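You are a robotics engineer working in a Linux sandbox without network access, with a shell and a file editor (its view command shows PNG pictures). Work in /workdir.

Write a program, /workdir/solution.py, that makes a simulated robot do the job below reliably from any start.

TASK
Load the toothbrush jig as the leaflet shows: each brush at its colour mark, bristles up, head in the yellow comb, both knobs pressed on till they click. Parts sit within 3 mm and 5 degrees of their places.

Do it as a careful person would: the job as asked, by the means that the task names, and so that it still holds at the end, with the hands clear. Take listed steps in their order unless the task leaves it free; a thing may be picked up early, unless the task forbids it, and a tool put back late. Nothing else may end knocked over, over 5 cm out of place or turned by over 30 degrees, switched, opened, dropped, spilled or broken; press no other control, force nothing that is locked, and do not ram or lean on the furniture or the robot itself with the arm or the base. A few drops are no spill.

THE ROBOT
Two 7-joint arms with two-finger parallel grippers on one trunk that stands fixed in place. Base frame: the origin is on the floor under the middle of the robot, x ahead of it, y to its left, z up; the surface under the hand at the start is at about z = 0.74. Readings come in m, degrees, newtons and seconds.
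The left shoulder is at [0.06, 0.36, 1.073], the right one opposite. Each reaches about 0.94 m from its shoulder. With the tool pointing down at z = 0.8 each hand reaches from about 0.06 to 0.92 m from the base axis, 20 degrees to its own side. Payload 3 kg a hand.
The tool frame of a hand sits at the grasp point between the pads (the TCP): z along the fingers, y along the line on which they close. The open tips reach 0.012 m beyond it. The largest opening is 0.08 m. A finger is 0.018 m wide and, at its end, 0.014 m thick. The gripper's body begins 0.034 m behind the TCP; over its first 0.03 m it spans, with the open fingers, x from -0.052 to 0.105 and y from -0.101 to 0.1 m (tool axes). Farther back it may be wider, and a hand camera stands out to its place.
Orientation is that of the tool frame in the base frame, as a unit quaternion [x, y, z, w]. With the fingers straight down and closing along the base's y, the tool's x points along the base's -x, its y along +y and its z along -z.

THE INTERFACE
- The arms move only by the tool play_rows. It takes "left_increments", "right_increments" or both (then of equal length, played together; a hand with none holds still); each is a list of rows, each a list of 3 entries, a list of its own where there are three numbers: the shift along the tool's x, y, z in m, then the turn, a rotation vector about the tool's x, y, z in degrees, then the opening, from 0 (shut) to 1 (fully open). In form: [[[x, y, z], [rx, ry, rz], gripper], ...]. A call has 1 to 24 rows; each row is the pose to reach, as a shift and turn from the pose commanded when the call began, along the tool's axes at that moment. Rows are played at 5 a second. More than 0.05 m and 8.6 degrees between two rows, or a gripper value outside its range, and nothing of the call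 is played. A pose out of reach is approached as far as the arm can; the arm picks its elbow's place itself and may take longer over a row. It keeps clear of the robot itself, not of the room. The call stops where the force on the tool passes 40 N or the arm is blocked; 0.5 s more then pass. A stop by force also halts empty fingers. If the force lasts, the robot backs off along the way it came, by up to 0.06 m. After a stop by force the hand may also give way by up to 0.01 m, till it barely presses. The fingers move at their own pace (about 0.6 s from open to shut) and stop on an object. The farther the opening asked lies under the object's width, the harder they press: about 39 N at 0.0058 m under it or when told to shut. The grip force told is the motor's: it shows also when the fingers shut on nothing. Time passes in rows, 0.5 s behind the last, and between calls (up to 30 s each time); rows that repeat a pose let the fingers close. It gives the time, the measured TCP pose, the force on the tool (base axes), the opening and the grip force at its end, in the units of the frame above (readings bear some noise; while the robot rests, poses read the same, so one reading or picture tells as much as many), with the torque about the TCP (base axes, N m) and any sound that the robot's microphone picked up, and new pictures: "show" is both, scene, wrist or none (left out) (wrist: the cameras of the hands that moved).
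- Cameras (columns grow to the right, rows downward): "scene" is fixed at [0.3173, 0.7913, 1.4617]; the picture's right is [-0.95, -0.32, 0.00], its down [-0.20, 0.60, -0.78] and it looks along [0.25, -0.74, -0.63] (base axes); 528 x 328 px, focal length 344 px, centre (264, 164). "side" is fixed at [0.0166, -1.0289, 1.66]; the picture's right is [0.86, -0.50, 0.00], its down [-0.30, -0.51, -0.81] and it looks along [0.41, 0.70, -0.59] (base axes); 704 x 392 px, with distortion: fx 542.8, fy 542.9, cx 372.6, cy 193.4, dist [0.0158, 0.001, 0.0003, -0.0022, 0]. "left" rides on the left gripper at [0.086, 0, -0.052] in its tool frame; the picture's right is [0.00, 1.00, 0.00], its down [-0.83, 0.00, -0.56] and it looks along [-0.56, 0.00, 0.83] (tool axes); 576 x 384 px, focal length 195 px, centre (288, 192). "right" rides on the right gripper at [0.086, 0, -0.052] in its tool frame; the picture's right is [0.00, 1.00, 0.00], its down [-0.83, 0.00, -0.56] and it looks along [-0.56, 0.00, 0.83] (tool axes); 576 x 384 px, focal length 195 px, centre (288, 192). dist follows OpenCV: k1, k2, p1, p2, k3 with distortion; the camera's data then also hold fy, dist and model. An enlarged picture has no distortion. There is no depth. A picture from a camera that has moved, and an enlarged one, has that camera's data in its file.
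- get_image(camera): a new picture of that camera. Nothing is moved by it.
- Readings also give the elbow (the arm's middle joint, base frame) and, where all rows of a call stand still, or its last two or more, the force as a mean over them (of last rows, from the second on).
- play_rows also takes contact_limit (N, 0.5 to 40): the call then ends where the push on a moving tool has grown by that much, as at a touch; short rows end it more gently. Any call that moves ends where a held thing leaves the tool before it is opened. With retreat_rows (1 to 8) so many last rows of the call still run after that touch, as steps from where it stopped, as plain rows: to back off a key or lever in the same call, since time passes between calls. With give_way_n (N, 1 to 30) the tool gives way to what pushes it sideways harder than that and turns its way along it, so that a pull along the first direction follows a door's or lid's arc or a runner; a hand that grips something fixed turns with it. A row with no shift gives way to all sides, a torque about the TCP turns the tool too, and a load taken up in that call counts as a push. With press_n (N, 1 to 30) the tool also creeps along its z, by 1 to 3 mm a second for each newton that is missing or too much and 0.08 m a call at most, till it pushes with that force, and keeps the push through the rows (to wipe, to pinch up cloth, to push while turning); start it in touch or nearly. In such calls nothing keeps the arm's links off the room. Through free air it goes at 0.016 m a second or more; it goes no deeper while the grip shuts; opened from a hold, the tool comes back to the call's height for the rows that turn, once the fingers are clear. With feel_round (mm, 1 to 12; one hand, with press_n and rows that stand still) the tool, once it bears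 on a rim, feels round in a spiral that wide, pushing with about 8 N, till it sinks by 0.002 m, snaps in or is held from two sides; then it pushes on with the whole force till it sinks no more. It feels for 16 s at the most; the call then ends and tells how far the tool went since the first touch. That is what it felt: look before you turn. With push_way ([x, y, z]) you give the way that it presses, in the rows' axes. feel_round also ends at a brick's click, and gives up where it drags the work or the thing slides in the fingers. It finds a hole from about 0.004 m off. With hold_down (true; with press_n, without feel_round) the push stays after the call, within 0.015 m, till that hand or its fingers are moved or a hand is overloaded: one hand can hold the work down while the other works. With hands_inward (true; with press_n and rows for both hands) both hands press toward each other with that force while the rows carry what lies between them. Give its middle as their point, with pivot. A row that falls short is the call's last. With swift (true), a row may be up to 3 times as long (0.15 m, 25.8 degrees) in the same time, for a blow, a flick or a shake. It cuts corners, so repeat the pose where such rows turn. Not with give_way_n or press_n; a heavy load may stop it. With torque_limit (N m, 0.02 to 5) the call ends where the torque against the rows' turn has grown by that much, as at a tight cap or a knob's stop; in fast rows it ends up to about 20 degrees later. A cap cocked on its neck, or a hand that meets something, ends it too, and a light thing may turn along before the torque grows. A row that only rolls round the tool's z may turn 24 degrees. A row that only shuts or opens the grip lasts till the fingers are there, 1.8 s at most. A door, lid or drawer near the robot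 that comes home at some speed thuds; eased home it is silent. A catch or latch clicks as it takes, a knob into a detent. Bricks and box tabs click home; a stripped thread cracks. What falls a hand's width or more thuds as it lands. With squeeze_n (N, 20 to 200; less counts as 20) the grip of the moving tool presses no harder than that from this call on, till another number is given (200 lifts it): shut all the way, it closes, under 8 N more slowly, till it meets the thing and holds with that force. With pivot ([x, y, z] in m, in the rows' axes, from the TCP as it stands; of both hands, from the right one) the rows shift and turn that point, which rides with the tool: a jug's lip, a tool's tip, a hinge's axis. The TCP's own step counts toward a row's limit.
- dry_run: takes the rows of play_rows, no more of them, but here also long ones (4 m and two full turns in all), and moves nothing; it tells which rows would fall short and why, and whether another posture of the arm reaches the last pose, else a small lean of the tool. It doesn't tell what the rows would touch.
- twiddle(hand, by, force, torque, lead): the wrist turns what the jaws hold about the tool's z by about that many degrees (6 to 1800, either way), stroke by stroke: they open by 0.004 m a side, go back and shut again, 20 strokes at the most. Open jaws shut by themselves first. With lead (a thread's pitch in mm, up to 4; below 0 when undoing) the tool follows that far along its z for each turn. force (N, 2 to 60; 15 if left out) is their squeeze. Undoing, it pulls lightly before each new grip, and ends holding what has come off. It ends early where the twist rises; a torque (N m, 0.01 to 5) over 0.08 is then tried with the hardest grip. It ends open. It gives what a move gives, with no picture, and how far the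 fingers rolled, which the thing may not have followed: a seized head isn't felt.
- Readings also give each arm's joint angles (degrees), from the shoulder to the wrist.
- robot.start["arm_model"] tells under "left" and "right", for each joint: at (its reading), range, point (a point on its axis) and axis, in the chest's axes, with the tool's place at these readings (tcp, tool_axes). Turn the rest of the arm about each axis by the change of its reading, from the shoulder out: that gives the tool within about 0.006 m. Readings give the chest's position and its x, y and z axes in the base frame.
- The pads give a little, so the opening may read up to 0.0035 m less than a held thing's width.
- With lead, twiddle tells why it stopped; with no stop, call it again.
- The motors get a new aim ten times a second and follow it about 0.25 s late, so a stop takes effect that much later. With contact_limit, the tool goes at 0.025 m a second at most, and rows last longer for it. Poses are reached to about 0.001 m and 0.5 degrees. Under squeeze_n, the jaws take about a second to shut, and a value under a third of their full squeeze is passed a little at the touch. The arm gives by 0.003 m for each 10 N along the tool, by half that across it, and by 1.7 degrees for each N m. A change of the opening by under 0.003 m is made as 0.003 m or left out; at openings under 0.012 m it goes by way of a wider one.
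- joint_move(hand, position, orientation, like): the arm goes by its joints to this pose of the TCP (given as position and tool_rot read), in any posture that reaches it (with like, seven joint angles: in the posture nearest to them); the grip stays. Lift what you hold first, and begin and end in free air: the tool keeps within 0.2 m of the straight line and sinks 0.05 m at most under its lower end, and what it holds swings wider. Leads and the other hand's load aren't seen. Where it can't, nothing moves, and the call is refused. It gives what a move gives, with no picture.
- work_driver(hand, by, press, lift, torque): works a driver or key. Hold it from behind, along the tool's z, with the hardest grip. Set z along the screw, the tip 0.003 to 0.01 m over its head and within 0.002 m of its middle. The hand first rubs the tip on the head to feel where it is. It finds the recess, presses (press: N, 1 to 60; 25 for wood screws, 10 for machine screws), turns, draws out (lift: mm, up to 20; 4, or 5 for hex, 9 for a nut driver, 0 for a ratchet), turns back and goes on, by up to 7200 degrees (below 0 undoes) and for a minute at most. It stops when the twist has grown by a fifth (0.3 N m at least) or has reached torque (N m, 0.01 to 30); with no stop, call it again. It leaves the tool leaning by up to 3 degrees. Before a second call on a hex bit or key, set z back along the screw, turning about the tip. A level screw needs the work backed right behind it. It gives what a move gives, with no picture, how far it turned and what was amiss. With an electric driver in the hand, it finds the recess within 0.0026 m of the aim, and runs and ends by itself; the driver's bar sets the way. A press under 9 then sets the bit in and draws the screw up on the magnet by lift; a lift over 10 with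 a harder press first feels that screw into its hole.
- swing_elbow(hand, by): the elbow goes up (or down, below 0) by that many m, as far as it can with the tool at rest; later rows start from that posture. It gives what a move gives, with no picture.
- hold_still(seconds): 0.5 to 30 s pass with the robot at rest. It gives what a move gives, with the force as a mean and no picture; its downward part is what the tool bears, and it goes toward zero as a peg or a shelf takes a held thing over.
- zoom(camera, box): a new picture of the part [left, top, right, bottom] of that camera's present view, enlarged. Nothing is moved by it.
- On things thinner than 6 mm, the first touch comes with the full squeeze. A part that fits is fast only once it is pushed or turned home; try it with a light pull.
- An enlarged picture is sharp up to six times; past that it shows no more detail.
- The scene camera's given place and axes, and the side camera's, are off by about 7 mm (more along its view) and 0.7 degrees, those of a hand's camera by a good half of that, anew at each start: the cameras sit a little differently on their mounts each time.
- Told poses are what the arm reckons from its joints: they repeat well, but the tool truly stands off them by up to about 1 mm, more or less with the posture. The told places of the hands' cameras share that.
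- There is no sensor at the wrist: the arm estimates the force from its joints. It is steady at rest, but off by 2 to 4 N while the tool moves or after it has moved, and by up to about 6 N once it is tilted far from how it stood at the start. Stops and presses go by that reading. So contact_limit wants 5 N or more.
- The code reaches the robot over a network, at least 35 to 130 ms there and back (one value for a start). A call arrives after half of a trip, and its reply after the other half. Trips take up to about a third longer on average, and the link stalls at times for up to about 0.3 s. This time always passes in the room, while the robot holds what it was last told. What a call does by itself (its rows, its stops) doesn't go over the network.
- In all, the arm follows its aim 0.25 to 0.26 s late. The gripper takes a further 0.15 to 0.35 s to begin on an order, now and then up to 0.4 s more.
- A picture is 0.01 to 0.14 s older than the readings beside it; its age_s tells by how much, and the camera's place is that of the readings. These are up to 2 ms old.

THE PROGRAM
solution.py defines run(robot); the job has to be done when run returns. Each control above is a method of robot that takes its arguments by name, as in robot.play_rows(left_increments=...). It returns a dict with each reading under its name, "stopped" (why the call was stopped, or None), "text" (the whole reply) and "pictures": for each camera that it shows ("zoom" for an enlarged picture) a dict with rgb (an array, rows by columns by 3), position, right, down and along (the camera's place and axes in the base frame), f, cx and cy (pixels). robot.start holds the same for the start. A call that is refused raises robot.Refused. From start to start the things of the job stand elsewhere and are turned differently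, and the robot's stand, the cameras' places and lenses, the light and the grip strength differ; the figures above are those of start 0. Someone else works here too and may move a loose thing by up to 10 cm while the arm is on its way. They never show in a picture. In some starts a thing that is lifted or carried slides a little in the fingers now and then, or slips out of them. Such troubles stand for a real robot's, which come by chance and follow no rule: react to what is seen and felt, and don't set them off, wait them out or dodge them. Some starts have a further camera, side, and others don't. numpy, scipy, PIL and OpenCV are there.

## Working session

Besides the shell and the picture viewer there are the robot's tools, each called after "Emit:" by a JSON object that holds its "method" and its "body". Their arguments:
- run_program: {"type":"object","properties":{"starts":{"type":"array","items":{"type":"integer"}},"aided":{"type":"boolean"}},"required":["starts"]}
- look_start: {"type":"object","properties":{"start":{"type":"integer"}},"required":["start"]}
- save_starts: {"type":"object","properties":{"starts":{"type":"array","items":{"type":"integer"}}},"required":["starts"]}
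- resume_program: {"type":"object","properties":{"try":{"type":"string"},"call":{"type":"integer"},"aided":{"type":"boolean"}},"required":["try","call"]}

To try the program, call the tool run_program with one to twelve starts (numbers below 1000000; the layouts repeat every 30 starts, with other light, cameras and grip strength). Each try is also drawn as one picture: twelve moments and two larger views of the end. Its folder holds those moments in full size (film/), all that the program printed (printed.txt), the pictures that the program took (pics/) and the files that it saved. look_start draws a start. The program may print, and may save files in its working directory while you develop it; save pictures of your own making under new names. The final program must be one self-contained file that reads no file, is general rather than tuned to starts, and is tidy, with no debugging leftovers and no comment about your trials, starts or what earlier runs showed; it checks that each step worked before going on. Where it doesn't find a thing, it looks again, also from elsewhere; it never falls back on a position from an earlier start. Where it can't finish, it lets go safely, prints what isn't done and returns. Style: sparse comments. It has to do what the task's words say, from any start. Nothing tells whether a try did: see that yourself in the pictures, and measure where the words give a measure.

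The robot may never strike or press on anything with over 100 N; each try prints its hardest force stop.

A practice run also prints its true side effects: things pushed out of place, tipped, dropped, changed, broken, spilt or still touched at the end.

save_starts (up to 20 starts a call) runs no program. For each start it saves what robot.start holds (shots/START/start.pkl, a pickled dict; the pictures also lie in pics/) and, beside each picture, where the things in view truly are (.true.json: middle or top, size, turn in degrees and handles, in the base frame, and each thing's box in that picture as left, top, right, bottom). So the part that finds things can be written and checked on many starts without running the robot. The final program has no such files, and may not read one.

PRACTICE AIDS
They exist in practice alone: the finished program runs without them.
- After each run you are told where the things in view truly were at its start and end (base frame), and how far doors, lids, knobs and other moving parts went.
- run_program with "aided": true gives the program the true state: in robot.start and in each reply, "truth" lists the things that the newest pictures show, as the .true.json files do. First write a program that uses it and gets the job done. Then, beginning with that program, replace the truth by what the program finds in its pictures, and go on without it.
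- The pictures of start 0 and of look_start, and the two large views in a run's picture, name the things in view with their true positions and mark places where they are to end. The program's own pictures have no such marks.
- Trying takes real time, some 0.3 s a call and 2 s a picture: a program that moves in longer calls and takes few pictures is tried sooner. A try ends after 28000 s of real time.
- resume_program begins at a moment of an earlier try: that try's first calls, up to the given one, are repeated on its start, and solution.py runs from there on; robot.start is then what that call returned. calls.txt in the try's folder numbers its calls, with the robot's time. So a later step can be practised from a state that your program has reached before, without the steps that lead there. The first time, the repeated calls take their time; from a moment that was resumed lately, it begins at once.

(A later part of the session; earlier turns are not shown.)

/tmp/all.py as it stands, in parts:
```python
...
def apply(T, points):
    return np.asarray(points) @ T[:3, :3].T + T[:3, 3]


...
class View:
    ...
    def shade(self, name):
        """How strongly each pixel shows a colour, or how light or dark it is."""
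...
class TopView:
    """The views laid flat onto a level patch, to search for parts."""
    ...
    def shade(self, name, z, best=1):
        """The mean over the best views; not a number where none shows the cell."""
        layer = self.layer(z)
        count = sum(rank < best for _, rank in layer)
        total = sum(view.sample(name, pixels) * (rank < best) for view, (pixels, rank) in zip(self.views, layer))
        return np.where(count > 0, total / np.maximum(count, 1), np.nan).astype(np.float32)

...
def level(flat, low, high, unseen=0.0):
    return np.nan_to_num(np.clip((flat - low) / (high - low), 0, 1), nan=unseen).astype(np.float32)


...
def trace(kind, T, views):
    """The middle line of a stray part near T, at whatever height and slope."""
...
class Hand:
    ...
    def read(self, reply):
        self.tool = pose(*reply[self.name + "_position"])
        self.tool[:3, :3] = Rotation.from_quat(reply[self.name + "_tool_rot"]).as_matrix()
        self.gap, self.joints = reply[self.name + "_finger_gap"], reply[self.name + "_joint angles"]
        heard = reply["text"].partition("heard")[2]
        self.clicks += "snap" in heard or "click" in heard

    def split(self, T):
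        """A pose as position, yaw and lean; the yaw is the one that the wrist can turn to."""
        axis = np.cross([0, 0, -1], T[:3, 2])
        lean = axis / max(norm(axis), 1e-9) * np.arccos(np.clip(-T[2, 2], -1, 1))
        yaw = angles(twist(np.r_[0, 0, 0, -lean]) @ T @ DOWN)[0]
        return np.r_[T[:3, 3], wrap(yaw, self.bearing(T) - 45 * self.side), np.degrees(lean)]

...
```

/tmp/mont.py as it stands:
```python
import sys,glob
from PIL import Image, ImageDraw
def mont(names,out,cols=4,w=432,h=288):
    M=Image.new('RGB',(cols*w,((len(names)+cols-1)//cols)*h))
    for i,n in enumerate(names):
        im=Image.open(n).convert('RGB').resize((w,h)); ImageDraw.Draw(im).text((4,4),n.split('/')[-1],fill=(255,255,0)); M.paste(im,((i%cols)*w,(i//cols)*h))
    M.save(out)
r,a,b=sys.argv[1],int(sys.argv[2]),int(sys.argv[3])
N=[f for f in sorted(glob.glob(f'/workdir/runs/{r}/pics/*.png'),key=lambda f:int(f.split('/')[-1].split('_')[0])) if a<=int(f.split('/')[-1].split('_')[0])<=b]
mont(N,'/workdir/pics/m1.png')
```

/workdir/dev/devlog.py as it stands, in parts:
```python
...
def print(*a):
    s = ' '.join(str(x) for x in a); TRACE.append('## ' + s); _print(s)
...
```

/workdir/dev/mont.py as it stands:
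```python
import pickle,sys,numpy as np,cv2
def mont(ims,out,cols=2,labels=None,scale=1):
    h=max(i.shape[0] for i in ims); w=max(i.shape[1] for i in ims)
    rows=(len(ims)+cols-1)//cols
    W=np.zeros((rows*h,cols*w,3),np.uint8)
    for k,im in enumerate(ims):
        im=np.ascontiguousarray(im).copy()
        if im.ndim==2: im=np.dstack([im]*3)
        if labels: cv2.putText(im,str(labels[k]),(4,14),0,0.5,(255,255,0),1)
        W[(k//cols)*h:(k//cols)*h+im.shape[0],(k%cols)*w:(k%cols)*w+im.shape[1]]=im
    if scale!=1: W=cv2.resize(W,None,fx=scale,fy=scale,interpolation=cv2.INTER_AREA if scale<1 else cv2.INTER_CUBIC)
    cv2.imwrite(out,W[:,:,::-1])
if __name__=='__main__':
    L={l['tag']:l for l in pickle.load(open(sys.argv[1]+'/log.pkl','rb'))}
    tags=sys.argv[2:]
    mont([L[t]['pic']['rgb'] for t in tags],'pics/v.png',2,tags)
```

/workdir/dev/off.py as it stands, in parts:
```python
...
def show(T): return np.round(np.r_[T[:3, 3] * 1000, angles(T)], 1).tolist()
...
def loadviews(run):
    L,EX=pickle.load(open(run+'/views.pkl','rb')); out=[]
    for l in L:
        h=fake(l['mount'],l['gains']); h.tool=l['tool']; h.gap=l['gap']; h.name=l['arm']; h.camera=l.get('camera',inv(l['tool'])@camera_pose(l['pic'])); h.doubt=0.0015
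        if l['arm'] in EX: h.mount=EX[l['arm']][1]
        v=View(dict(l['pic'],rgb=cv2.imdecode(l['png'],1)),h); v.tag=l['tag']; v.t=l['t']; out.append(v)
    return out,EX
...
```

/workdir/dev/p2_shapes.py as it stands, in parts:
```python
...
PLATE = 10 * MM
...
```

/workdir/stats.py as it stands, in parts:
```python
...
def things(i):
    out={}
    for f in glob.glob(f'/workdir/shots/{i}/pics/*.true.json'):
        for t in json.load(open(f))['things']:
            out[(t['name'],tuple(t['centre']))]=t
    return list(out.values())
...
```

```bash
cd /workdir/runs; ls 056_start141; head -c 1500 056_start141/printed.txt; echo; ls */views.pkl | wc -l; ls */views.pkl | sed 's/_start.*//' | uniq -c; cat /workdir/dev/devlog.py; cat /workdir/dev/stats.py 2>/dev/null || cat /workdir/stats.py; df -h /workdir
```

```text
calls.txt
film
film.png
pics
printed.txt
solution.py
trace.txt
views.pkl
Giving up: the red bar could not be seated. Not loaded: red bar, brass knob, brass knob.
real 1205 cpu 109

136
      3 010
      1 011
      1 012
      2 013
      1 014
      1 015
      1 016
      1 017
      1 018
      1 019
      1 020
      1 021
      1 022
      6 023
      1 024
      1 025
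      1 026
      1 027
      3 028
      4 029
      3 031
      6 032
      8 033
      8 034
      6 035
      8 036
      8 037
      8 038
      6 039
      6 040
      2 042
      4 048
      6 049
      5 050
      4 051
      1 053
      1 054
      1 055
     12 056


# ---- development only
import pickle, time
VIEWS = []
_view_init = View.__init__
def _logged(self, picture, hand):
    _view_init(self, picture, hand)
    ok, jpg = cv2.imencode('.png', picture['rgb'])
    VIEWS.append(dict(arm=hand.name, tool=self.tool, gap=self.gap, mount=hand.mount.copy(), camera=hand.camera, gains=hand.gains, t=hand.reply.get('time_s'),
                      pic={k: v for k, v in picture.items() if k != 'rgb'}, png=jpg, tag=TAG[0]))
    self.index = len(VIEWS) - 1; self.t = hand.reply.get('time_s')
TAG = ['']
View.__init__ = _logged
_read = Hand.read
TRACE = []
def _read2(self, reply):
    _read(self, reply); self.reply = reply; self.force = np.array(reply[self.name + "_force"])
    extra = [l for l in reply['text'].split('\n') if not l.startswith(('time_s', 'left_', 'right_', 'chest', 'left joints', 'right joints'))]
    if not reply.get('pictures') or not TRACE: TRACE.append(f"{reply['time_s']:.1f} {self.name[0]} {np.round(self.tool[:3,3]*1000,1).tolist()} {np.round(self.split(self.tool)[3:6],1).tolist()} gap {self.gap*1000:.1f} grip {reply[self.name+'_grip_force']} F {self.force.tolist()} M {reply[self.name+'_moment']} q {[round(q) for q in reply[self.name+'_joint angles']]} v{len(VIEWS)} {' | '.join(extra)}")
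Hand.read = _read2
_print = print
def print(*a):
    s = ' '.join(str(x) for x in a); TRACE.append('## ' + s); _print(s)
def note(*a):
    TRACE.append('#  ' + ' '.join(str(np.round(x, 4).tolist()) if isinstance(x, (np.ndarray, np.floating)) else str(x) for x in a))
def show(T):
    return np.round(np.r_[T[:3, 3] * 1000, angles(T)], 2).tolist()
EXTRA = {}
_run = run
def run(robot):
    t0 = time.time()
    try:
        _run(robot)
    finally:
        _print('real', round(time.time() - t0), 'cpu', round(time.process_time()))
        pickle.dump((VIEWS, EXTRA), open('views.pkl', 'wb'))
        open('trace.txt', 'w').write('\n'.join(TRACE))
FITS = []
_fit = fit
def fit(outline, T, views, freedom=FLAT, obstacles=None, reaches=(5, 2.5, 1.2)):
    S, a = _fit(outline, T, views, freedom, obstacles, reaches)
    kind = [k.name + (str(n) if n else '') for b in [*BRUSHES.values(), *COMBS.values(), BAR, KNOB] for n, k in enumerate(b.stances) if k.outline is outline]
    FITS.append(dict(kind=kind[0] if kind else 'jig', T=T.copy(), S=S.copy(), a=a, views=[v.index for v in views], freedom=freedom, outline=None if kind else outline, own=[list(v.own) for v in views], t=views[-1].t,
                     obstacles=None if obstacles is None else vars(obstacles), reaches=reaches))
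    return S, a
EXTRA['fits'] = FITS
import json,glob,pickle,numpy as np
def things(i):
    out={}
    for f in glob.glob(f'/workdir/shots/{i}/pics/*.true.json'):
        for t in json.load(open(f))['things']:
            out[(t['name'],tuple(t['centre']))]=t
    return list(out.values())
if __name__=='__main__':
  for i in range(30):
    T=things(i)
    d=pickle.load(open(f'/workdir/shots/{i}/start.pkl','rb'))
    s=f"{i} z{T[0]['foot_top_z'][0]} n{len(T)} "
    for t in sorted(T,key=lambda t:t['name']):
        if 'brush' in t['name'] and 'jig' not in t['name']: continue
        s+=f"{t['name'][:4]}({t['centre'][0]:.2f},{t['centre'][1]:.2f},{t['yaw']:.0f}) "
    B=np.array([t['centre'] for t in T if t['name']=='sample toothbrush'])
    s+=f"B x{B[:,0].min():.2f}-{B[:,0].max():.2f} |y|{abs(B[:,1]).min():.2f}-{abs(B[:,1]).max():.2f} tilt {set(t['tilt'] for t in T)} ch {d['chest position'][2]}"
    print(s)
Filesystem      Size  Used Avail Use% Mounted on
/dev/vda        252G   17G   65G  21% /
```

```bash
cd /workdir; python3 - <<'E'
import glob,re,json
from stats import things
for f in sorted(glob.glob('runs/*/trace.txt')):
    s=int(f.split('start')[1].split('/')[0])
    t=open(f).read()
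    m=re.findall(r'#  leaflet (.*)',t)
    j=re.findall(r'#  left (\[.*?\])',t)
    T=[x for x in things(s%30) if 'leaf' in x['name']]
    J=[x for x in things(s%30) if 'jig' in x['name']]
    if m: print(f.split('/')[1], s%30, m, j[:1], [(x['centre'],x['yaw']) for x in T][:1])
E
```

```text
011_start0 0 ['0.8700000047683716 0.8133 [921.72, -53.65, 739.61, 0.04, -0.0, 0.0]'] ['[683.0, -50.61, 749.99, -0.02, -0.0, 0.0]'] []
012_start0 0 ['0.8826000094413757 0.7433 [921.5, -53.61, 739.26, -0.01, -0.0, 0.0]'] ['[682.98, -50.68, 749.55, -0.0, -0.0, 0.0]'] []
014_start2 2 ['0.9456999897956848 0.7609 [930.28, 63.63, 740.13, -0.59, -0.0, 0.0]'] ['[683.11, 50.12, 749.81, -0.05, -0.0, 0.0]'] []
017_start0 0 ['0.8131999969482422 0.7781 [921.85, -53.02, 740.01, 0.1, -0.0, 0.0]'] ['[683.66, -49.62, 749.97, 0.02, -0.0, 0.0]'] []
018_start2 2 ['0.9387000203132629 0.8058 [930.11, 63.93, 740.38, -0.6, -0.0, 0.0]'] ['[683.1, 50.08, 750.14, 0.02, -0.0, 0.0]'] []
019_start3 3 ['0.9458000063896179 0.7373 [919.21, 138.09, 740.86, -1.45, -0.0, 0.0]'] ['[683.85, 101.08, 750.94, -0.06, -0.0, 0.0]'] []
022_start3 3 ['0.9225999712944031 0.7256 [918.98, 138.22, 740.34, -1.28, -0.0, 0.0]'] ['[684.34, 100.98, 749.96, 0.12, -0.0, 0.0]'] []
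023_start10 10 ['0.9872000217437744 0.7845 [926.54, -55.85, 740.56, -1.16, -0.0, 0.0]'] ['[683.74, -50.33, 750.99, 0.02, -0.0, 0.0]'] []
023_start5 5 ['0.9053999781608582 0.7461 [932.07, -9.24, 740.22, -0.56, -0.0, 0.0]'] ['[683.76, -50.17, 750.3, 0.11, -0.0, 0.0]'] []
023_start6 6 ['0.9621000289916992 0.8055 [922.37, 48.52, 740.26, 2.1, -0.0, 0.0]'] ['[683.32, 50.52, 749.98, -0.01, -0.0, 0.0]'] []
023_start7 7 ['0.929099977016449 0.7407 [915.03, -132.89, 740.19, -2.94, -0.0, 0.0]'] ['[683.67, -50.12, 750.56, -0.2, -0.0, 0.0]'] []
023_start8 8 ['0.9343000054359436 0.7729 [916.8, 42.42, 740.28, 0.35, -0.0, 0.0]'] ['[683.37, 50.7, 750.04, 0.07, -0.0, 0.0]'] []
023_start9 9 ['0.9609000086784363 0.7605 [919.78, -5.39, 740.38, 0.43, -0.0, 0.0]'] ['[683.35, 50.36, 750.16, 0.04, -0.0, 0.0]'] []
024_start6 6 ['0.9767000079154968 0.8519 [922.51, 48.44, 739.95, 2.08, -0.0, 0.0]'] ['[683.35, 50.47, 749.72, 0.02, -0.0, 0.0]'] []
025_start10 10 ['0.9840999841690063 0.7642 [926.74, -55.96, 740.76, -1.23, -0.0, 0.0]'] ['[683.94, -50.39, 751.36, 0.11, -0.0, 0.0]'] []
026_start8 8 ['0.8504999876022339 0.6819 [916.87, 42.43, 739.8, 0.39, -0.0, 0.0]'] ['[683.44, 50.5, 749.62, 0.08, -0.0, 0.0]'] []
027_start8 8 ['0.9225999712944031 0.6882 [916.93, 42.05, 740.0, 0.36, -0.0, 0.0]'] ['[683.35, 50.66, 749.91, 0.11, -0.0, 0.0]'] []
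028_start2 2 ['0.948199987411499 0.7481 [930.02, 63.9, 739.94, -0.51, -0.0, 0.0]'] ['[683.05, 50.06, 749.59, -0.07, -0.0, 0.0]'] []
028_start6 6 ['0.9261000156402588 0.7452 [922.66, 48.62, 739.84, 2.14, -0.0, 0.0]'] ['[683.7, 50.53, 749.2, 0.09, -0.0, 0.0]'] []
028_start9 9 ['0.9523000121116638 0.725 [919.83, -5.3, 740.3, 0.24, -0.0, 0.0]'] ['[683.58, 50.23, 750.16, 0.19, -0.0, 0.0]'] []
029_start1 1 ['0.963699996471405 0.7419 [920.85, 158.59, 739.84, -3.45, -0.0, 0.0]'] ['[683.19, 150.25, 749.87, 0.05, -0.0, 0.0]'] []
029_start18 18 ['0.885699987411499 0.7588 [927.26, -48.71, 739.53, -0.2, -0.0, 0.0]'] ['[683.9, -49.2, 749.84, 0.1, -0.0, 0.0]'] []
029_start21 21 ['0.9301999807357788 0.7797 [922.07, 147.53, 739.69, 0.7, -0.0, 0.0]'] ['[683.03, 149.33, 749.66, 0.03, -0.0, 0.0]'] []
029_start24 24 ['0.7032999992370605 0.6919 [905.61, 79.75, 740.64, -0.13, -0.0, 0.0]'] ['[683.05, 50.64, 750.21, -0.02, -0.0, 0.0]'] []
031_start2 2 ['0.9355999827384949 0.6835 [930.04, 63.53, 740.08, -0.56, -0.0, 0.0]'] ['[683.16, 50.11, 749.64, 0.01, -0.0, 0.0]'] []
031_start22 22 ['0.9613000154495239 0.7333 [923.93, 102.79, 740.26, -1.38, -0.0, 0.0]'] ['[683.5, 50.2, 750.35, -0.02, -0.0, 0.0]'] []
031_start24 24 ['0.7976999878883362 0.7166 [906.47, 80.18, 740.11, -0.27, -0.0, 0.0]'] ['[683.23, 50.44, 749.81, 0.09, -0.0, 0.0]'] []
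032_start15 15 ['0.9462000131607056 0.5836 [909.43, 76.43, 740.35, 1.54, -0.0, 0.0]'] ['[683.16, 50.04, 749.85, -0.12, -0.0, 0.0]'] []
032_start22 22 ['0.930400013923645 0.7632 [923.83, 102.72, 740.18, -1.13, -0.0, 0.0]'] ['[683.64, 50.17, 749.98, 0.07, -0.0, 0.0]'] []
032_start24 24 ['0.7545999884605408 0.7478 [905.6, 79.36, 740.71, -0.04, -0.0, 0.0]'] ['[683.03, 50.73, 750.26, -0.01, -0.0, 0.0]'] []
032_start25 25 ['0.9437999725341797 0.7292 [931.07, -5.36, 739.41, -0.25, -0.0, 0.0]'] ['[683.63, 49.63, 750.0, -0.09, -0.0, 0.0]'] []
032_start28 28 ['0.9394000172615051 0.6753 [918.33, 89.32, 739.97, -2.45, -0.0, 0.0]'] ['[683.85, 100.74, 750.43, 0.15, -0.0, 0.0]'] []
032_start7 7 ['0.9447000026702881 0.6635 [915.07, -132.31, 740.13, -2.75, -0.0, 0.0]'] ['[683.79, -50.25, 750.37, 0.01, -0.0, 0.0]'] []
033_start30 0 ['0.9259999990463257 0.6683 [922.26, -53.21, 740.04, -0.24, -0.0, 0.0]'] ['[683.65, -49.97, 750.66, 0.02, -0.0, 0.0]'] []
033_start33 3 ['0.8705999851226807 0.6649 [914.81, 138.59, 740.33, -2.45, -0.0, 0.0]'] ['[683.48, 100.86, 749.98, 0.1, -0.0, 0.0]'] []
033_start34 4 ['0.9556999802589417 0.7361 [927.75, 150.33, 740.2, 0.3, -0.0, 0.0]'] ['[683.44, 149.89, 749.84, 0.15, -0.0, 0.0]'] []
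033_start41 11 ['0.7540000081062317 0.7143 [926.67, 0.57, 739.62, 0.32, -0.0, 0.0]'] ['[683.07, 0.18, 749.41, 0.07, -0.0, 0.0]'] []
033_start42 12 ['0.9223999977111816 0.5948 [921.4, -2.61, 739.79, -0.98, -0.0, 0.0]'] ['[683.03, 49.82, 749.39, -0.26, -0.0, 0.0]'] []
033_start43 13 ['0.953499972820282 0.682 [913.28, -7.36, 739.82, 3.05, -0.0, 0.0]'] ['[682.69, 50.13, 749.78, 0.09, -0.0, 0.0]'] []
033_start44 14 ['0.8949999809265137 0.7418 [916.88, 99.14, 741.23, -0.32, -0.0, 0.0]'] ['[683.4, 149.91, 749.67, 0.04, -0.0, 0.0]'] []
033_start46 16 ['0.7148000001907349 0.7067 [905.93, -29.94, 739.68, -0.6, -0.0, 0.0]'] ['[683.56, -50.02, 749.83, 0.03, -0.0, 0.0]'] []
034_start35 5 ['0.9581000208854675 0.6947 [931.59, -9.41, 739.65, -0.68, -0.0, 0.0]'] ['[683.59, -49.26, 749.54, -0.03, -0.0, 0.0]'] []
034_start47 17 ['0.8515999913215637 0.6447 [915.67, 60.52, 740.03, -2.98, -0.0, 0.0]'] ['[683.61, 50.17, 749.64, 0.14, -0.0, 0.0]'] []
034_start49 19 ['0.9812999963760376 0.7809 [928.68, -36.07, 740.77, 1.19, -0.0, 0.0]'] ['[683.49, -50.1, 750.23, 0.0, -0.0, 0.0]'] []
034_start50 20 ['0.7522000074386597 0.6773 [919.13, -78.67, 740.67, -1.68, -0.0, 0.0]'] ['[683.14, -50.45, 750.11, -0.06, -0.0, 0.0]'] []
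034_start53 23 ['0.941100001335144 0.7038 [927.32, -49.9, 740.02, 0.1, -0.0, 0.0]'] ['[683.53, -49.72, 749.95, -0.05, -0.0, 0.0]'] []
034_start56 26 ['0.6650999784469604 0.6508 [904.75, -22.62, 740.06, 0.16, -0.0, 0.0]'] ['[683.28, 50.47, 750.1, 0.05, -0.0, 0.0]'] []
034_start57 27 ['0.6413000226020813 0.6561 [923.3, -0.79, 740.56, -1.09, -0.0, 0.0]'] ['[682.64, -50.02, 751.02, -0.07, -0.0, 0.0]'] []
034_start59 29 ['0.9620000123977661 0.653 [921.88, 48.46, 740.18, -1.77, -0.0, 0.0]'] ['[683.68, 50.45, 750.1, 0.06, -0.0, 0.0]'] []
035_start60 0 ['0.8521000146865845 0.6625 [921.68, -53.92, 739.71, -0.05, -0.0, 0.0]'] ['[683.38, -49.67, 749.75, -0.04, -0.0, 0.0]'] []
035_start61 1 ['0.9347000122070312 0.6256 [921.64, 158.33, 740.72, -3.23, -0.0, 0.0]'] ['[683.2, 149.7, 750.54, -0.07, -0.0, 0.0]'] []
035_start62 2 ['0.8806999921798706 0.7723 [930.51, 63.07, 740.03, -1.01, -0.0, 0.0]'] ['[683.67, 49.74, 750.12, -0.05, -0.0, 0.0]'] []
035_start63 3 ['0.8888000249862671 0.7692 [916.83, 137.31, 740.24, -1.42, -0.0, 0.0]'] ['[683.03, 100.09, 750.07, 0.03, -0.0, 0.0]'] []
035_start64 4 ['0.9182999730110168 0.637 [926.39, 150.46, 739.67, -0.38, -0.0, 0.0]'] ['[683.38, 150.54, 749.85, -0.02, -0.0, 0.0]'] []
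035_start65 5 ['0.9519000053405762 0.6351 [931.86, -8.52, 740.01, -0.33, -0.0, 0.0]'] ['[683.32, -50.17, 749.87, -0.13, -0.0, 0.0]'] []
036_start62 2 ['0.882099986076355 0.7736 [930.71, 62.74, 740.4, -0.93, -0.0, 0.0]'] ['[683.68, 49.76, 750.13, -0.08, -0.0, 0.0]'] []
036_start64 4 ['0.8928999900817871 0.6837 [926.55, 150.15, 739.84, -0.33, -0.0, 0.0]'] ['[683.47, 150.4, 750.1, 0.01, -0.0, 0.0]'] []
036_start66 6 ['0.7759000062942505 0.7193 [923.0, 48.74, 740.06, 1.82, -0.0, 0.0]'] ['[684.11, 49.99, 749.95, 0.03, -0.0, 0.0]'] []
036_start67 7 ['0.9230999946594238 0.586 [916.44, -133.42, 739.89, -3.34, -0.0, 0.0]'] ['[683.67, -50.17, 750.36, -0.02, -0.0, 0.0]'] []
036_start68 8 ['0.8949999809265137 0.696 [916.81, 42.03, 739.82, -0.22, -0.0, 0.0]'] ['[684.29, 49.36, 749.93, -0.06, -0.0, 0.0]'] []
036_start69 9 ['0.9581000208854675 0.7361 [919.35, -5.45, 740.21, 0.35, -0.0, 0.0]'] ['[683.37, 50.38, 749.89, 0.03, -0.0, 0.0]'] []
036_start70 10 ['0.9071999788284302 0.7636 [926.97, -56.46, 740.21, -1.16, -0.0, 0.0]'] ['[684.47, -49.91, 749.76, -0.13, -0.0, 0.0]'] []
036_start71 11 ['0.923799991607666 0.6803 [927.28, 0.35, 740.35, 0.18, -0.0, 0.0]'] ['[683.7, 0.49, 749.95, 0.05, -0.0, 0.0]'] []
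037_start62 2 ['0.7955999970436096 0.7743 [930.81, 63.13, 739.92, -0.79, -0.0, 0.0]'] ['[683.87, 49.86, 749.67, 0.03, -0.0, 0.0]'] []
037_start66 6 ['0.7802000045776367 0.7078 [922.86, 48.74, 740.15, 1.86, -0.0, 0.0]'] ['[684.05, 49.92, 750.02, -0.02, -0.0, 0.0]'] []
037_start67 7 ['0.8712999820709229 0.6526 [916.24, -133.95, 740.34, -3.46, -0.0, 0.0]'] ['[683.51, -50.27, 750.81, -0.08, -0.0, 0.0]'] []
037_start69 9 ['0.9388999938964844 0.7013 [919.34, -5.46, 739.98, 0.2, -0.0, 0.0]'] ['[683.38, 50.37, 750.02, 0.06, -0.0, 0.0]'] []
037_start70 10 ['0.9103000164031982 0.6405 [927.46, -56.59, 740.08, -1.17, -0.0, 0.0]'] ['[684.49, -49.96, 749.82, -0.07, -0.0, 0.0]'] []
037_start71 11 ['0.866599977016449 0.7092 [927.02, 0.26, 740.38, 0.17, -0.0, 0.0]'] ['[683.68, 0.47, 749.97, 0.02, -0.0, 0.0]'] []
037_start72 12 ['0.7088000178337097 0.7716 [920.41, -1.77, 739.73, -1.24, -0.0, 0.0]'] ['[683.58, 50.11, 749.87, 0.01, -0.0, 0.0]'] []
037_start73 13 ['0.9391000270843506 0.5595 [912.87, -8.01, 740.04, 3.33, -0.0, 0.0]'] ['[683.4, 49.99, 750.35, -0.04, -0.0, 0.0]'] []
038_start66 6 ['0.8519999980926514 0.7265 [922.82, 48.81, 740.11, 1.82, -0.0, 0.0]'] ['[684.17, 49.91, 749.97, 0.06, -0.0, 0.0]'] []
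038_start69 9 ['0.9352999925613403 0.6959 [919.19, -5.18, 739.93, 0.28, -0.0, 0.0]'] ['[683.37, 50.44, 749.88, 0.06, -0.0, 0.0]'] []
038_start70 10 ['0.8820000290870667 0.6867 [927.13, -56.68, 739.8, -1.21, -0.0, 0.0]'] ['[684.56, -49.9, 749.57, -0.13, -0.0, 0.0]'] []
038_start73 13 ['0.9363999962806702 0.5702 [913.37, -7.92, 740.05, 3.29, -0.0, 0.0]'] ['[683.41, 50.0, 750.2, -0.04, -0.0, 0.0]'] []
038_start74 14 ['0.949400007724762 0.7883 [917.28, 99.49, 739.92, -1.11, -0.0, 0.0]'] ['[684.09, 150.44, 750.33, 0.04, -0.0, 0.0]'] []
038_start75 15 ['0.9405999779701233 0.8087 [904.7, 78.0, 740.35, 0.13, -0.0, 0.0]'] ['[683.23, 50.29, 750.12, 0.07, -0.0, 0.0]'] []
038_start76 16 ['0.9401999711990356 0.6432 [905.98, -29.62, 740.13, -0.63, -0.0, 0.0]'] ['[683.74, -49.79, 750.29, -0.03, -0.0, 0.0]'] []
038_start77 17 ['0.9361000061035156 0.7669 [916.66, 60.46, 740.15, -1.81, -0.0, 0.0]'] ['[683.37, 50.46, 749.94, 0.08, -0.0, 0.0]'] []
039_start78 18 ['0.7764000296592712 [926.75, -48.79, 739.33, 0.08, -0.0, 0.0]'] ['[683.54, -49.11, 749.11, -0.02, -0.0, 0.0]'] []
039_start79 19 ['0.9498000144958496 [929.5, -35.79, 739.89, 1.44, -0.0, 0.0]'] ['[683.47, -49.45, 749.67, 0.07, -0.0, 0.0]'] []
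039_start80 20 ['0.8733999729156494 [919.19, -78.78, 740.18, -2.01, -0.0, 0.0]'] ['[683.58, -49.95, 750.01, 0.01, -0.0, 0.0]'] []
039_start81 21 ['0.9276999831199646 [922.28, 147.42, 740.13, 0.39, -0.0, 0.0]'] ['[683.77, 149.22, 750.8, 0.05, -0.0, 0.0]'] []
039_start82 22 ['0.9509999752044678 [923.42, 103.18, 739.7, -1.11, -0.0, 0.0]'] ['[683.34, 50.02, 749.06, -0.05, -0.0, 0.0]'] []
039_start83 23 ['0.8127999901771545 [927.23, -50.05, 740.25, -0.23, -0.0, 0.0]'] ['[684.01, -49.75, 749.99, -0.01, -0.0, 0.0]'] []
040_start84 24 ['0.9197999835014343 [905.65, 80.0, 740.16, -0.43, -0.0, 0.0]'] ['[683.58, 49.59, 749.4, -0.08, -0.0, 0.0]'] []
040_start85 25 ['0.9186000227928162 [931.35, -3.8, 739.58, -0.05, -0.0, 0.0]'] ['[683.64, 50.89, 749.46, 0.02, -0.0, 0.0]'] []
040_start86 26 ['0.9135000109672546 [906.45, -23.5, 740.3, 0.51, -0.0, 0.0]'] ['[683.58, 49.51, 750.4, -0.21, -0.0, 0.0]'] []
040_start87 27 ['0.9498000144958496 [924.27, 1.0, 741.07, -1.26, -0.0, 0.0]'] ['[684.51, -50.03, 751.23, 0.16, -0.0, 0.0]'] []
040_start88 28 ['0.9584000110626221 [916.83, 88.77, 740.35, -3.59, -0.0, 0.0]'] ['[684.07, 99.5, 750.39, -0.05, -0.0, 0.0]'] []
040_start89 29 ['0.965399980545044 [921.15, 47.16, 740.4, -1.61, -0.0, 0.0]'] ['[683.33, 50.12, 750.49, -0.09, -0.0, 0.0]'] []
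042_start103 13 ['0.9359999895095825 [913.81, -7.11, 739.87, 2.92, -0.0, 0.0]'] ['[683.22, 50.44, 749.65, -0.01, -0.0, 0.0]'] []
042_start110 20 ['0.8963000178337097 [917.56, -78.9, 740.3, -3.2, -0.0, 0.0]'] ['[684.25, -49.99, 750.8, -0.03, -0.0, 0.0]'] []
048_start101 11 ['0.9469000101089478 [927.2, 0.11, 740.23, 0.05, -0.0, 0.0]'] ['[683.48, 0.25, 750.09, -0.04, -0.0, 0.0]'] []
048_start103 13 ['0.9175000190734863 [913.62, -7.15, 739.69, 2.89, -0.0, 0.0]'] ['[683.3, 50.34, 749.82, -0.04, -0.0, 0.0]'] []
048_start104 14 ['0.9722999930381775 [917.74, 100.0, 739.9, -0.92, -0.0, 0.0]'] ['[684.3, 150.72, 749.96, 0.16, -0.0, 0.0]'] []
048_start106 16 ['0.9124000072479248 [908.14, -30.91, 740.13, -0.62, -0.0, 0.0]'] ['[683.49, -49.99, 750.36, -0.09, -0.0, 0.0]'] []
049_start104 14 ['0.9818000197410583 [917.9, 99.32, 740.57, -1.17, -0.0, 0.0]'] ['[684.09, 150.73, 751.18, 0.04, -0.0, 0.0]'] []
049_start107 17 ['0.9506000280380249 [914.39, 59.88, 739.95, -3.25, -0.0, 0.0]'] ['[683.42, 50.28, 749.89, -0.12, -0.0, 0.0]'] []
049_start109 19 ['0.9815000295639038 [930.29, -35.08, 740.46, 1.33, -0.0, 0.0]'] ['[684.29, -49.17, 750.33, 0.1, -0.0, 0.0]'] []
049_start110 20 ['0.8705000281333923 [919.25, -79.15, 740.11, -2.34, -0.0, 0.0]'] ['[684.11, -50.03, 750.43, -0.03, -0.0, 0.0]'] []
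049_start113 23 ['0.8144000172615051 [926.88, -49.61, 740.85, -0.12, -0.0, 0.0]'] ['[683.5, -50.85, 751.43, 0.09, -0.0, 0.0]'] []
049_start116 26 ['0.9519000053405762 [906.92, -23.37, 740.12, 0.37, -0.0, 0.0]'] ['[683.72, 49.92, 750.52, 0.11, -0.0, 0.0]'] []
050_start102 12 ['0.9243999719619751 [921.62, -1.12, 739.95, -1.25, -0.0, 0.0]'] ['[683.72, 50.31, 750.17, 0.1, -0.0, 0.0]'] []
050_start107 17 ['0.9671000242233276 [917.28, 59.45, 740.25, -2.18, -0.0, 0.0]'] ['[683.54, 50.17, 750.34, -0.12, -0.0, 0.0]'] []
050_start116 26 ['0.9509000182151794 [907.14, -23.3, 740.13, 0.4, -0.0, 0.0]'] ['[683.7, 50.0, 750.4, 0.09, -0.0, 0.0]'] []
050_start117 27 ['0.9341999888420105 [924.05, 0.27, 740.17, -1.01, -0.0, 0.0]'] ['[683.54, -49.24, 749.51, -0.03, -0.0, 0.0]'] []
050_start119 29 ['0.6712999939918518 [920.85, 46.99, 740.17, -1.6, -0.0, 0.0]'] ['[683.11, 49.98, 749.6, 0.04, -0.0, 0.0]'] []
051_start102 12 ['0.9265999794006348 [921.23, -1.6, 740.24, -1.11, -0.0, 0.0]'] ['[683.63, 50.26, 750.48, -0.0, -0.0, 0.0]'] []
051_start103 13 ['0.8992000222206116 [913.57, -7.09, 739.73, 3.11, -0.0, 0.0]'] ['[683.32, 50.29, 749.6, -0.02, -0.0, 0.0]'] []
051_start63 3 ['0.9182000160217285 [912.51, 136.55, 740.24, -3.61, -0.0, 0.0]'] ['[682.03, 100.13, 750.38, -0.68, -0.0, 0.0]'] []
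051_start89 29 ['0.964900016784668 [920.92, 47.26, 740.31, -1.55, -0.0, 0.0]'] ['[683.21, 50.42, 750.19, -0.23, -0.0, 0.0]'] []
053_start124 4 ['0.95660001039505 [927.28, 150.51, 739.94, -0.08, -0.0, 0.0]'] ['[683.52, 150.39, 750.26, 0.11, -0.0, 0.0]'] []
054_start124 4 ['0.9708999991416931 [926.36, 150.22, 740.62, -0.1, -0.0, 0.0]'] ['[683.29, 150.32, 750.99, -0.12, -0.0, 0.0]'] []
055_start124 4 ['0.8996000289916992 [926.87, 149.94, 740.47, -0.05, -0.0, 0.0]'] ['[683.35, 150.45, 750.65, -0.01, -0.0, 0.0]'] []
056_start121 1 ['0.9642000198364258 [920.47, 158.54, 739.73, -3.41, -0.0, 0.0]'] ['[683.24, 150.15, 750.03, 0.06, -0.0, 0.0]'] []
056_start130 10 ['0.9775000214576721 [926.61, -56.2, 739.96, -0.99, -0.0, 0.0]'] ['[683.43, -49.73, 749.83, -0.03, -0.0, 0.0]'] []
056_start132 12 ['0.6873000264167786 [922.29, -2.18, 739.9, -1.12, -0.0, 0.0]'] ['[683.76, 50.07, 749.96, -0.07, -0.0, 0.0]'] []
056_start133 13 ['0.9415000081062317 [916.36, -8.53, 739.94, 2.55, -0.0, 0.0]'] ['[682.88, 49.81, 749.14, 0.03, -0.0, 0.0]'] []
056_start134 14 ['0.9377999901771545 [916.32, 99.43, 739.96, -0.84, -0.0, 0.0]'] ['[683.74, 150.02, 750.85, 0.04, -0.0, 0.0]'] []
056_start135 15 ['0.9448000192642212 [904.64, 77.8, 740.09, 0.04, -0.0, 0.0]'] ['[683.4, 50.02, 750.37, -0.04, -0.0, 0.0]'] []
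056_start136 16 ['0.6841999888420105 [906.85, -29.3, 740.24, -0.91, -0.0, 0.0]'] ['[684.03, -49.02, 750.66, 0.01, -0.0, 0.0]'] []
056_start137 17 ['0.9544000029563904 [916.46, 59.95, 739.86, -2.11, -0.0, 0.0]'] ['[683.07, 50.33, 750.22, -0.01, -0.0, 0.0]'] []
056_start138 18 ['0.8058000206947327 [924.95, -50.49, 739.78, -1.53, -0.0, 0.0]'] ['[683.55, -50.99, 749.78, -0.05, -0.0, 0.0]'] []
056_start139 19 ['0.9240000247955322 [928.74, -36.88, 739.78, 0.8, -0.0, 0.0]'] ['[683.25, -49.25, 750.39, -0.19, -0.0, 0.0]'] []
056_start140 20 ['0.9501000046730042 [918.6, -79.15, 739.98, -2.17, -0.0, 0.0]'] ['[683.57, -49.78, 750.44, -0.09, -0.0, 0.0]'] []
056_start141 21 ['0.31850001215934753 [874.52, 355.66, 739.65, 2.81, -0.0, 0.0]'] ['[683.08, 150.87, 748.42, 0.02, -0.0, 0.0]'] []
```

```bash
cd /workdir/dev; cat > lf.py <<'E'
from off import *
import re
def pre(run):
    V,EX=loadviews(run)
    t=open(run+'/trace.txt').read()
    jig=EX['left'][0].copy(); jig[:3,3]=(EX['left'][0][:3,3]+EX['right'][0][:3,3])/2
    # overview views: last four of each hand before the first tagged view
    first=[v for v in V if v.tag=='']
    return V,EX,jig,first
if __name__=='__main__':
    V,EX,jig,first=pre(sys.argv[1])
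    for i,v in enumerate(first): print(i,v.hand.name,round(v.t,1),round(v.f),show(v.tool))
E
python3 lf.py ../runs/056_start141
```

```text
0 left 5.7 195 [580.0, 79.7, 1000.2, -180.0, -0.1, 180.0]
1 left 8.4 358 [672.2, 195.8, 899.8, 180.0, -0.1, 180.0]
2 left 8.4 357 [672.2, 195.8, 899.8, 180.0, -0.1, 180.0]
3 left 11.3 513 [631.4, 195.4, 880.5, -120.2, -0.0, -179.5]
4 left 14.7 450 [601.3, 244.8, 869.9, -180.0, 24.8, 179.7]
5 left 18.1 392 [632.1, 286.5, 889.5, 135.0, -20.1, 179.8]
6 left 20.9 491 [731.9, 275.2, 890.8, 90.0, -0.1, 179.9]
7 left 20.9 838 [731.9, 275.2, 890.8, 90.0, -0.1, 179.9]
8 left 23.5 195 [732.0, 275.2, 889.5, 90.0, 0.0, -179.7]
9 left 28.6 195 [742.1, 425.8, 1000.0, -179.9, -0.3, -180.0]
10 left 30.8 195 [571.6, 466.2, 1000.1, 179.6, -0.1, -180.0]
11 left 32.9 195 [441.3, 345.3, 999.3, -179.7, -13.9, 180.0]
12 right 40.7 360 [672.2, 95.9, 900.9, 179.9, -0.2, 179.8]
13 right 40.7 360 [672.2, 95.9, 900.9, 179.9, -0.1, 179.8]
14 right 43.7 513 [632.4, 95.6, 880.0, 120.0, -0.1, 179.8]
15 right 47.0 446 [601.2, 45.7, 870.4, -179.8, 24.9, -179.5]
16 right 50.4 394 [631.7, 5.1, 890.0, -134.9, -19.8, 179.8]
17 right 53.2 490 [731.5, 16.1, 889.7, -89.8, -0.1, -179.9]
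18 right 53.2 838 [731.5, 16.1, 889.7, -89.8, -0.1, -179.9]
19 right 55.8 195 [731.6, 16.1, 889.8, -89.8, -0.1, -179.9]
20 right 59.6 195 [742.0, -135.2, 1000.5, 179.7, -0.1, 179.8]
21 right 61.8 195 [571.4, -174.9, 1000.9, -179.7, -0.1, -179.7]
22 right 63.9 195 [441.6, -53.9, 999.3, -179.9, -14.1, 179.6]
23 left 97.6 352 [684.8, 474.0, 877.1, 4.2, -0.3, -179.7]
24 left 101.6 272 [684.2, 475.5, 877.7, 93.8, 0.1, 180.0]
25 left 105.5 351 [684.4, 474.1, 877.3, -175.8, -0.2, -180.0]
26 left 109.5 271 [683.0, 475.0, 876.6, -86.0, -0.0, -180.0]
```

```bash
cd /workdir/dev; python3 - <<'E'
from lf import *
V,EX,jig,first=pre('../runs/056_start141')
vs=[first[i] for i in (8,9,10,11,19,20,21,22)]
ims=[v.rgb for v in vs]
im=np.vstack([np.hstack(ims[i:i+2]) for i in (0,2,4,6)])
cv2.imwrite('/tmp/a.png',im[...,::-1])
table=jig[2,3]-PLATE
top = TopView(vs, apply(jig, (0.27, 0, 0))[:2], (0.12, 0.5))
light = top.shade("light", table, 3)
usual = np.nanpercentile(light, 40, axis=1, keepdims=True)
a=np.nan_to_num(light)/1.5*255; b=level(light-usual,0.06,0.16)*255
cv2.imwrite('/tmp/b.png',cv2.resize(np.vstack([a[::-1,::-1],b[::-1,::-1]]).astype(np.uint8),None,fx=2,fy=2))
E
```

```text
(no output)
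```

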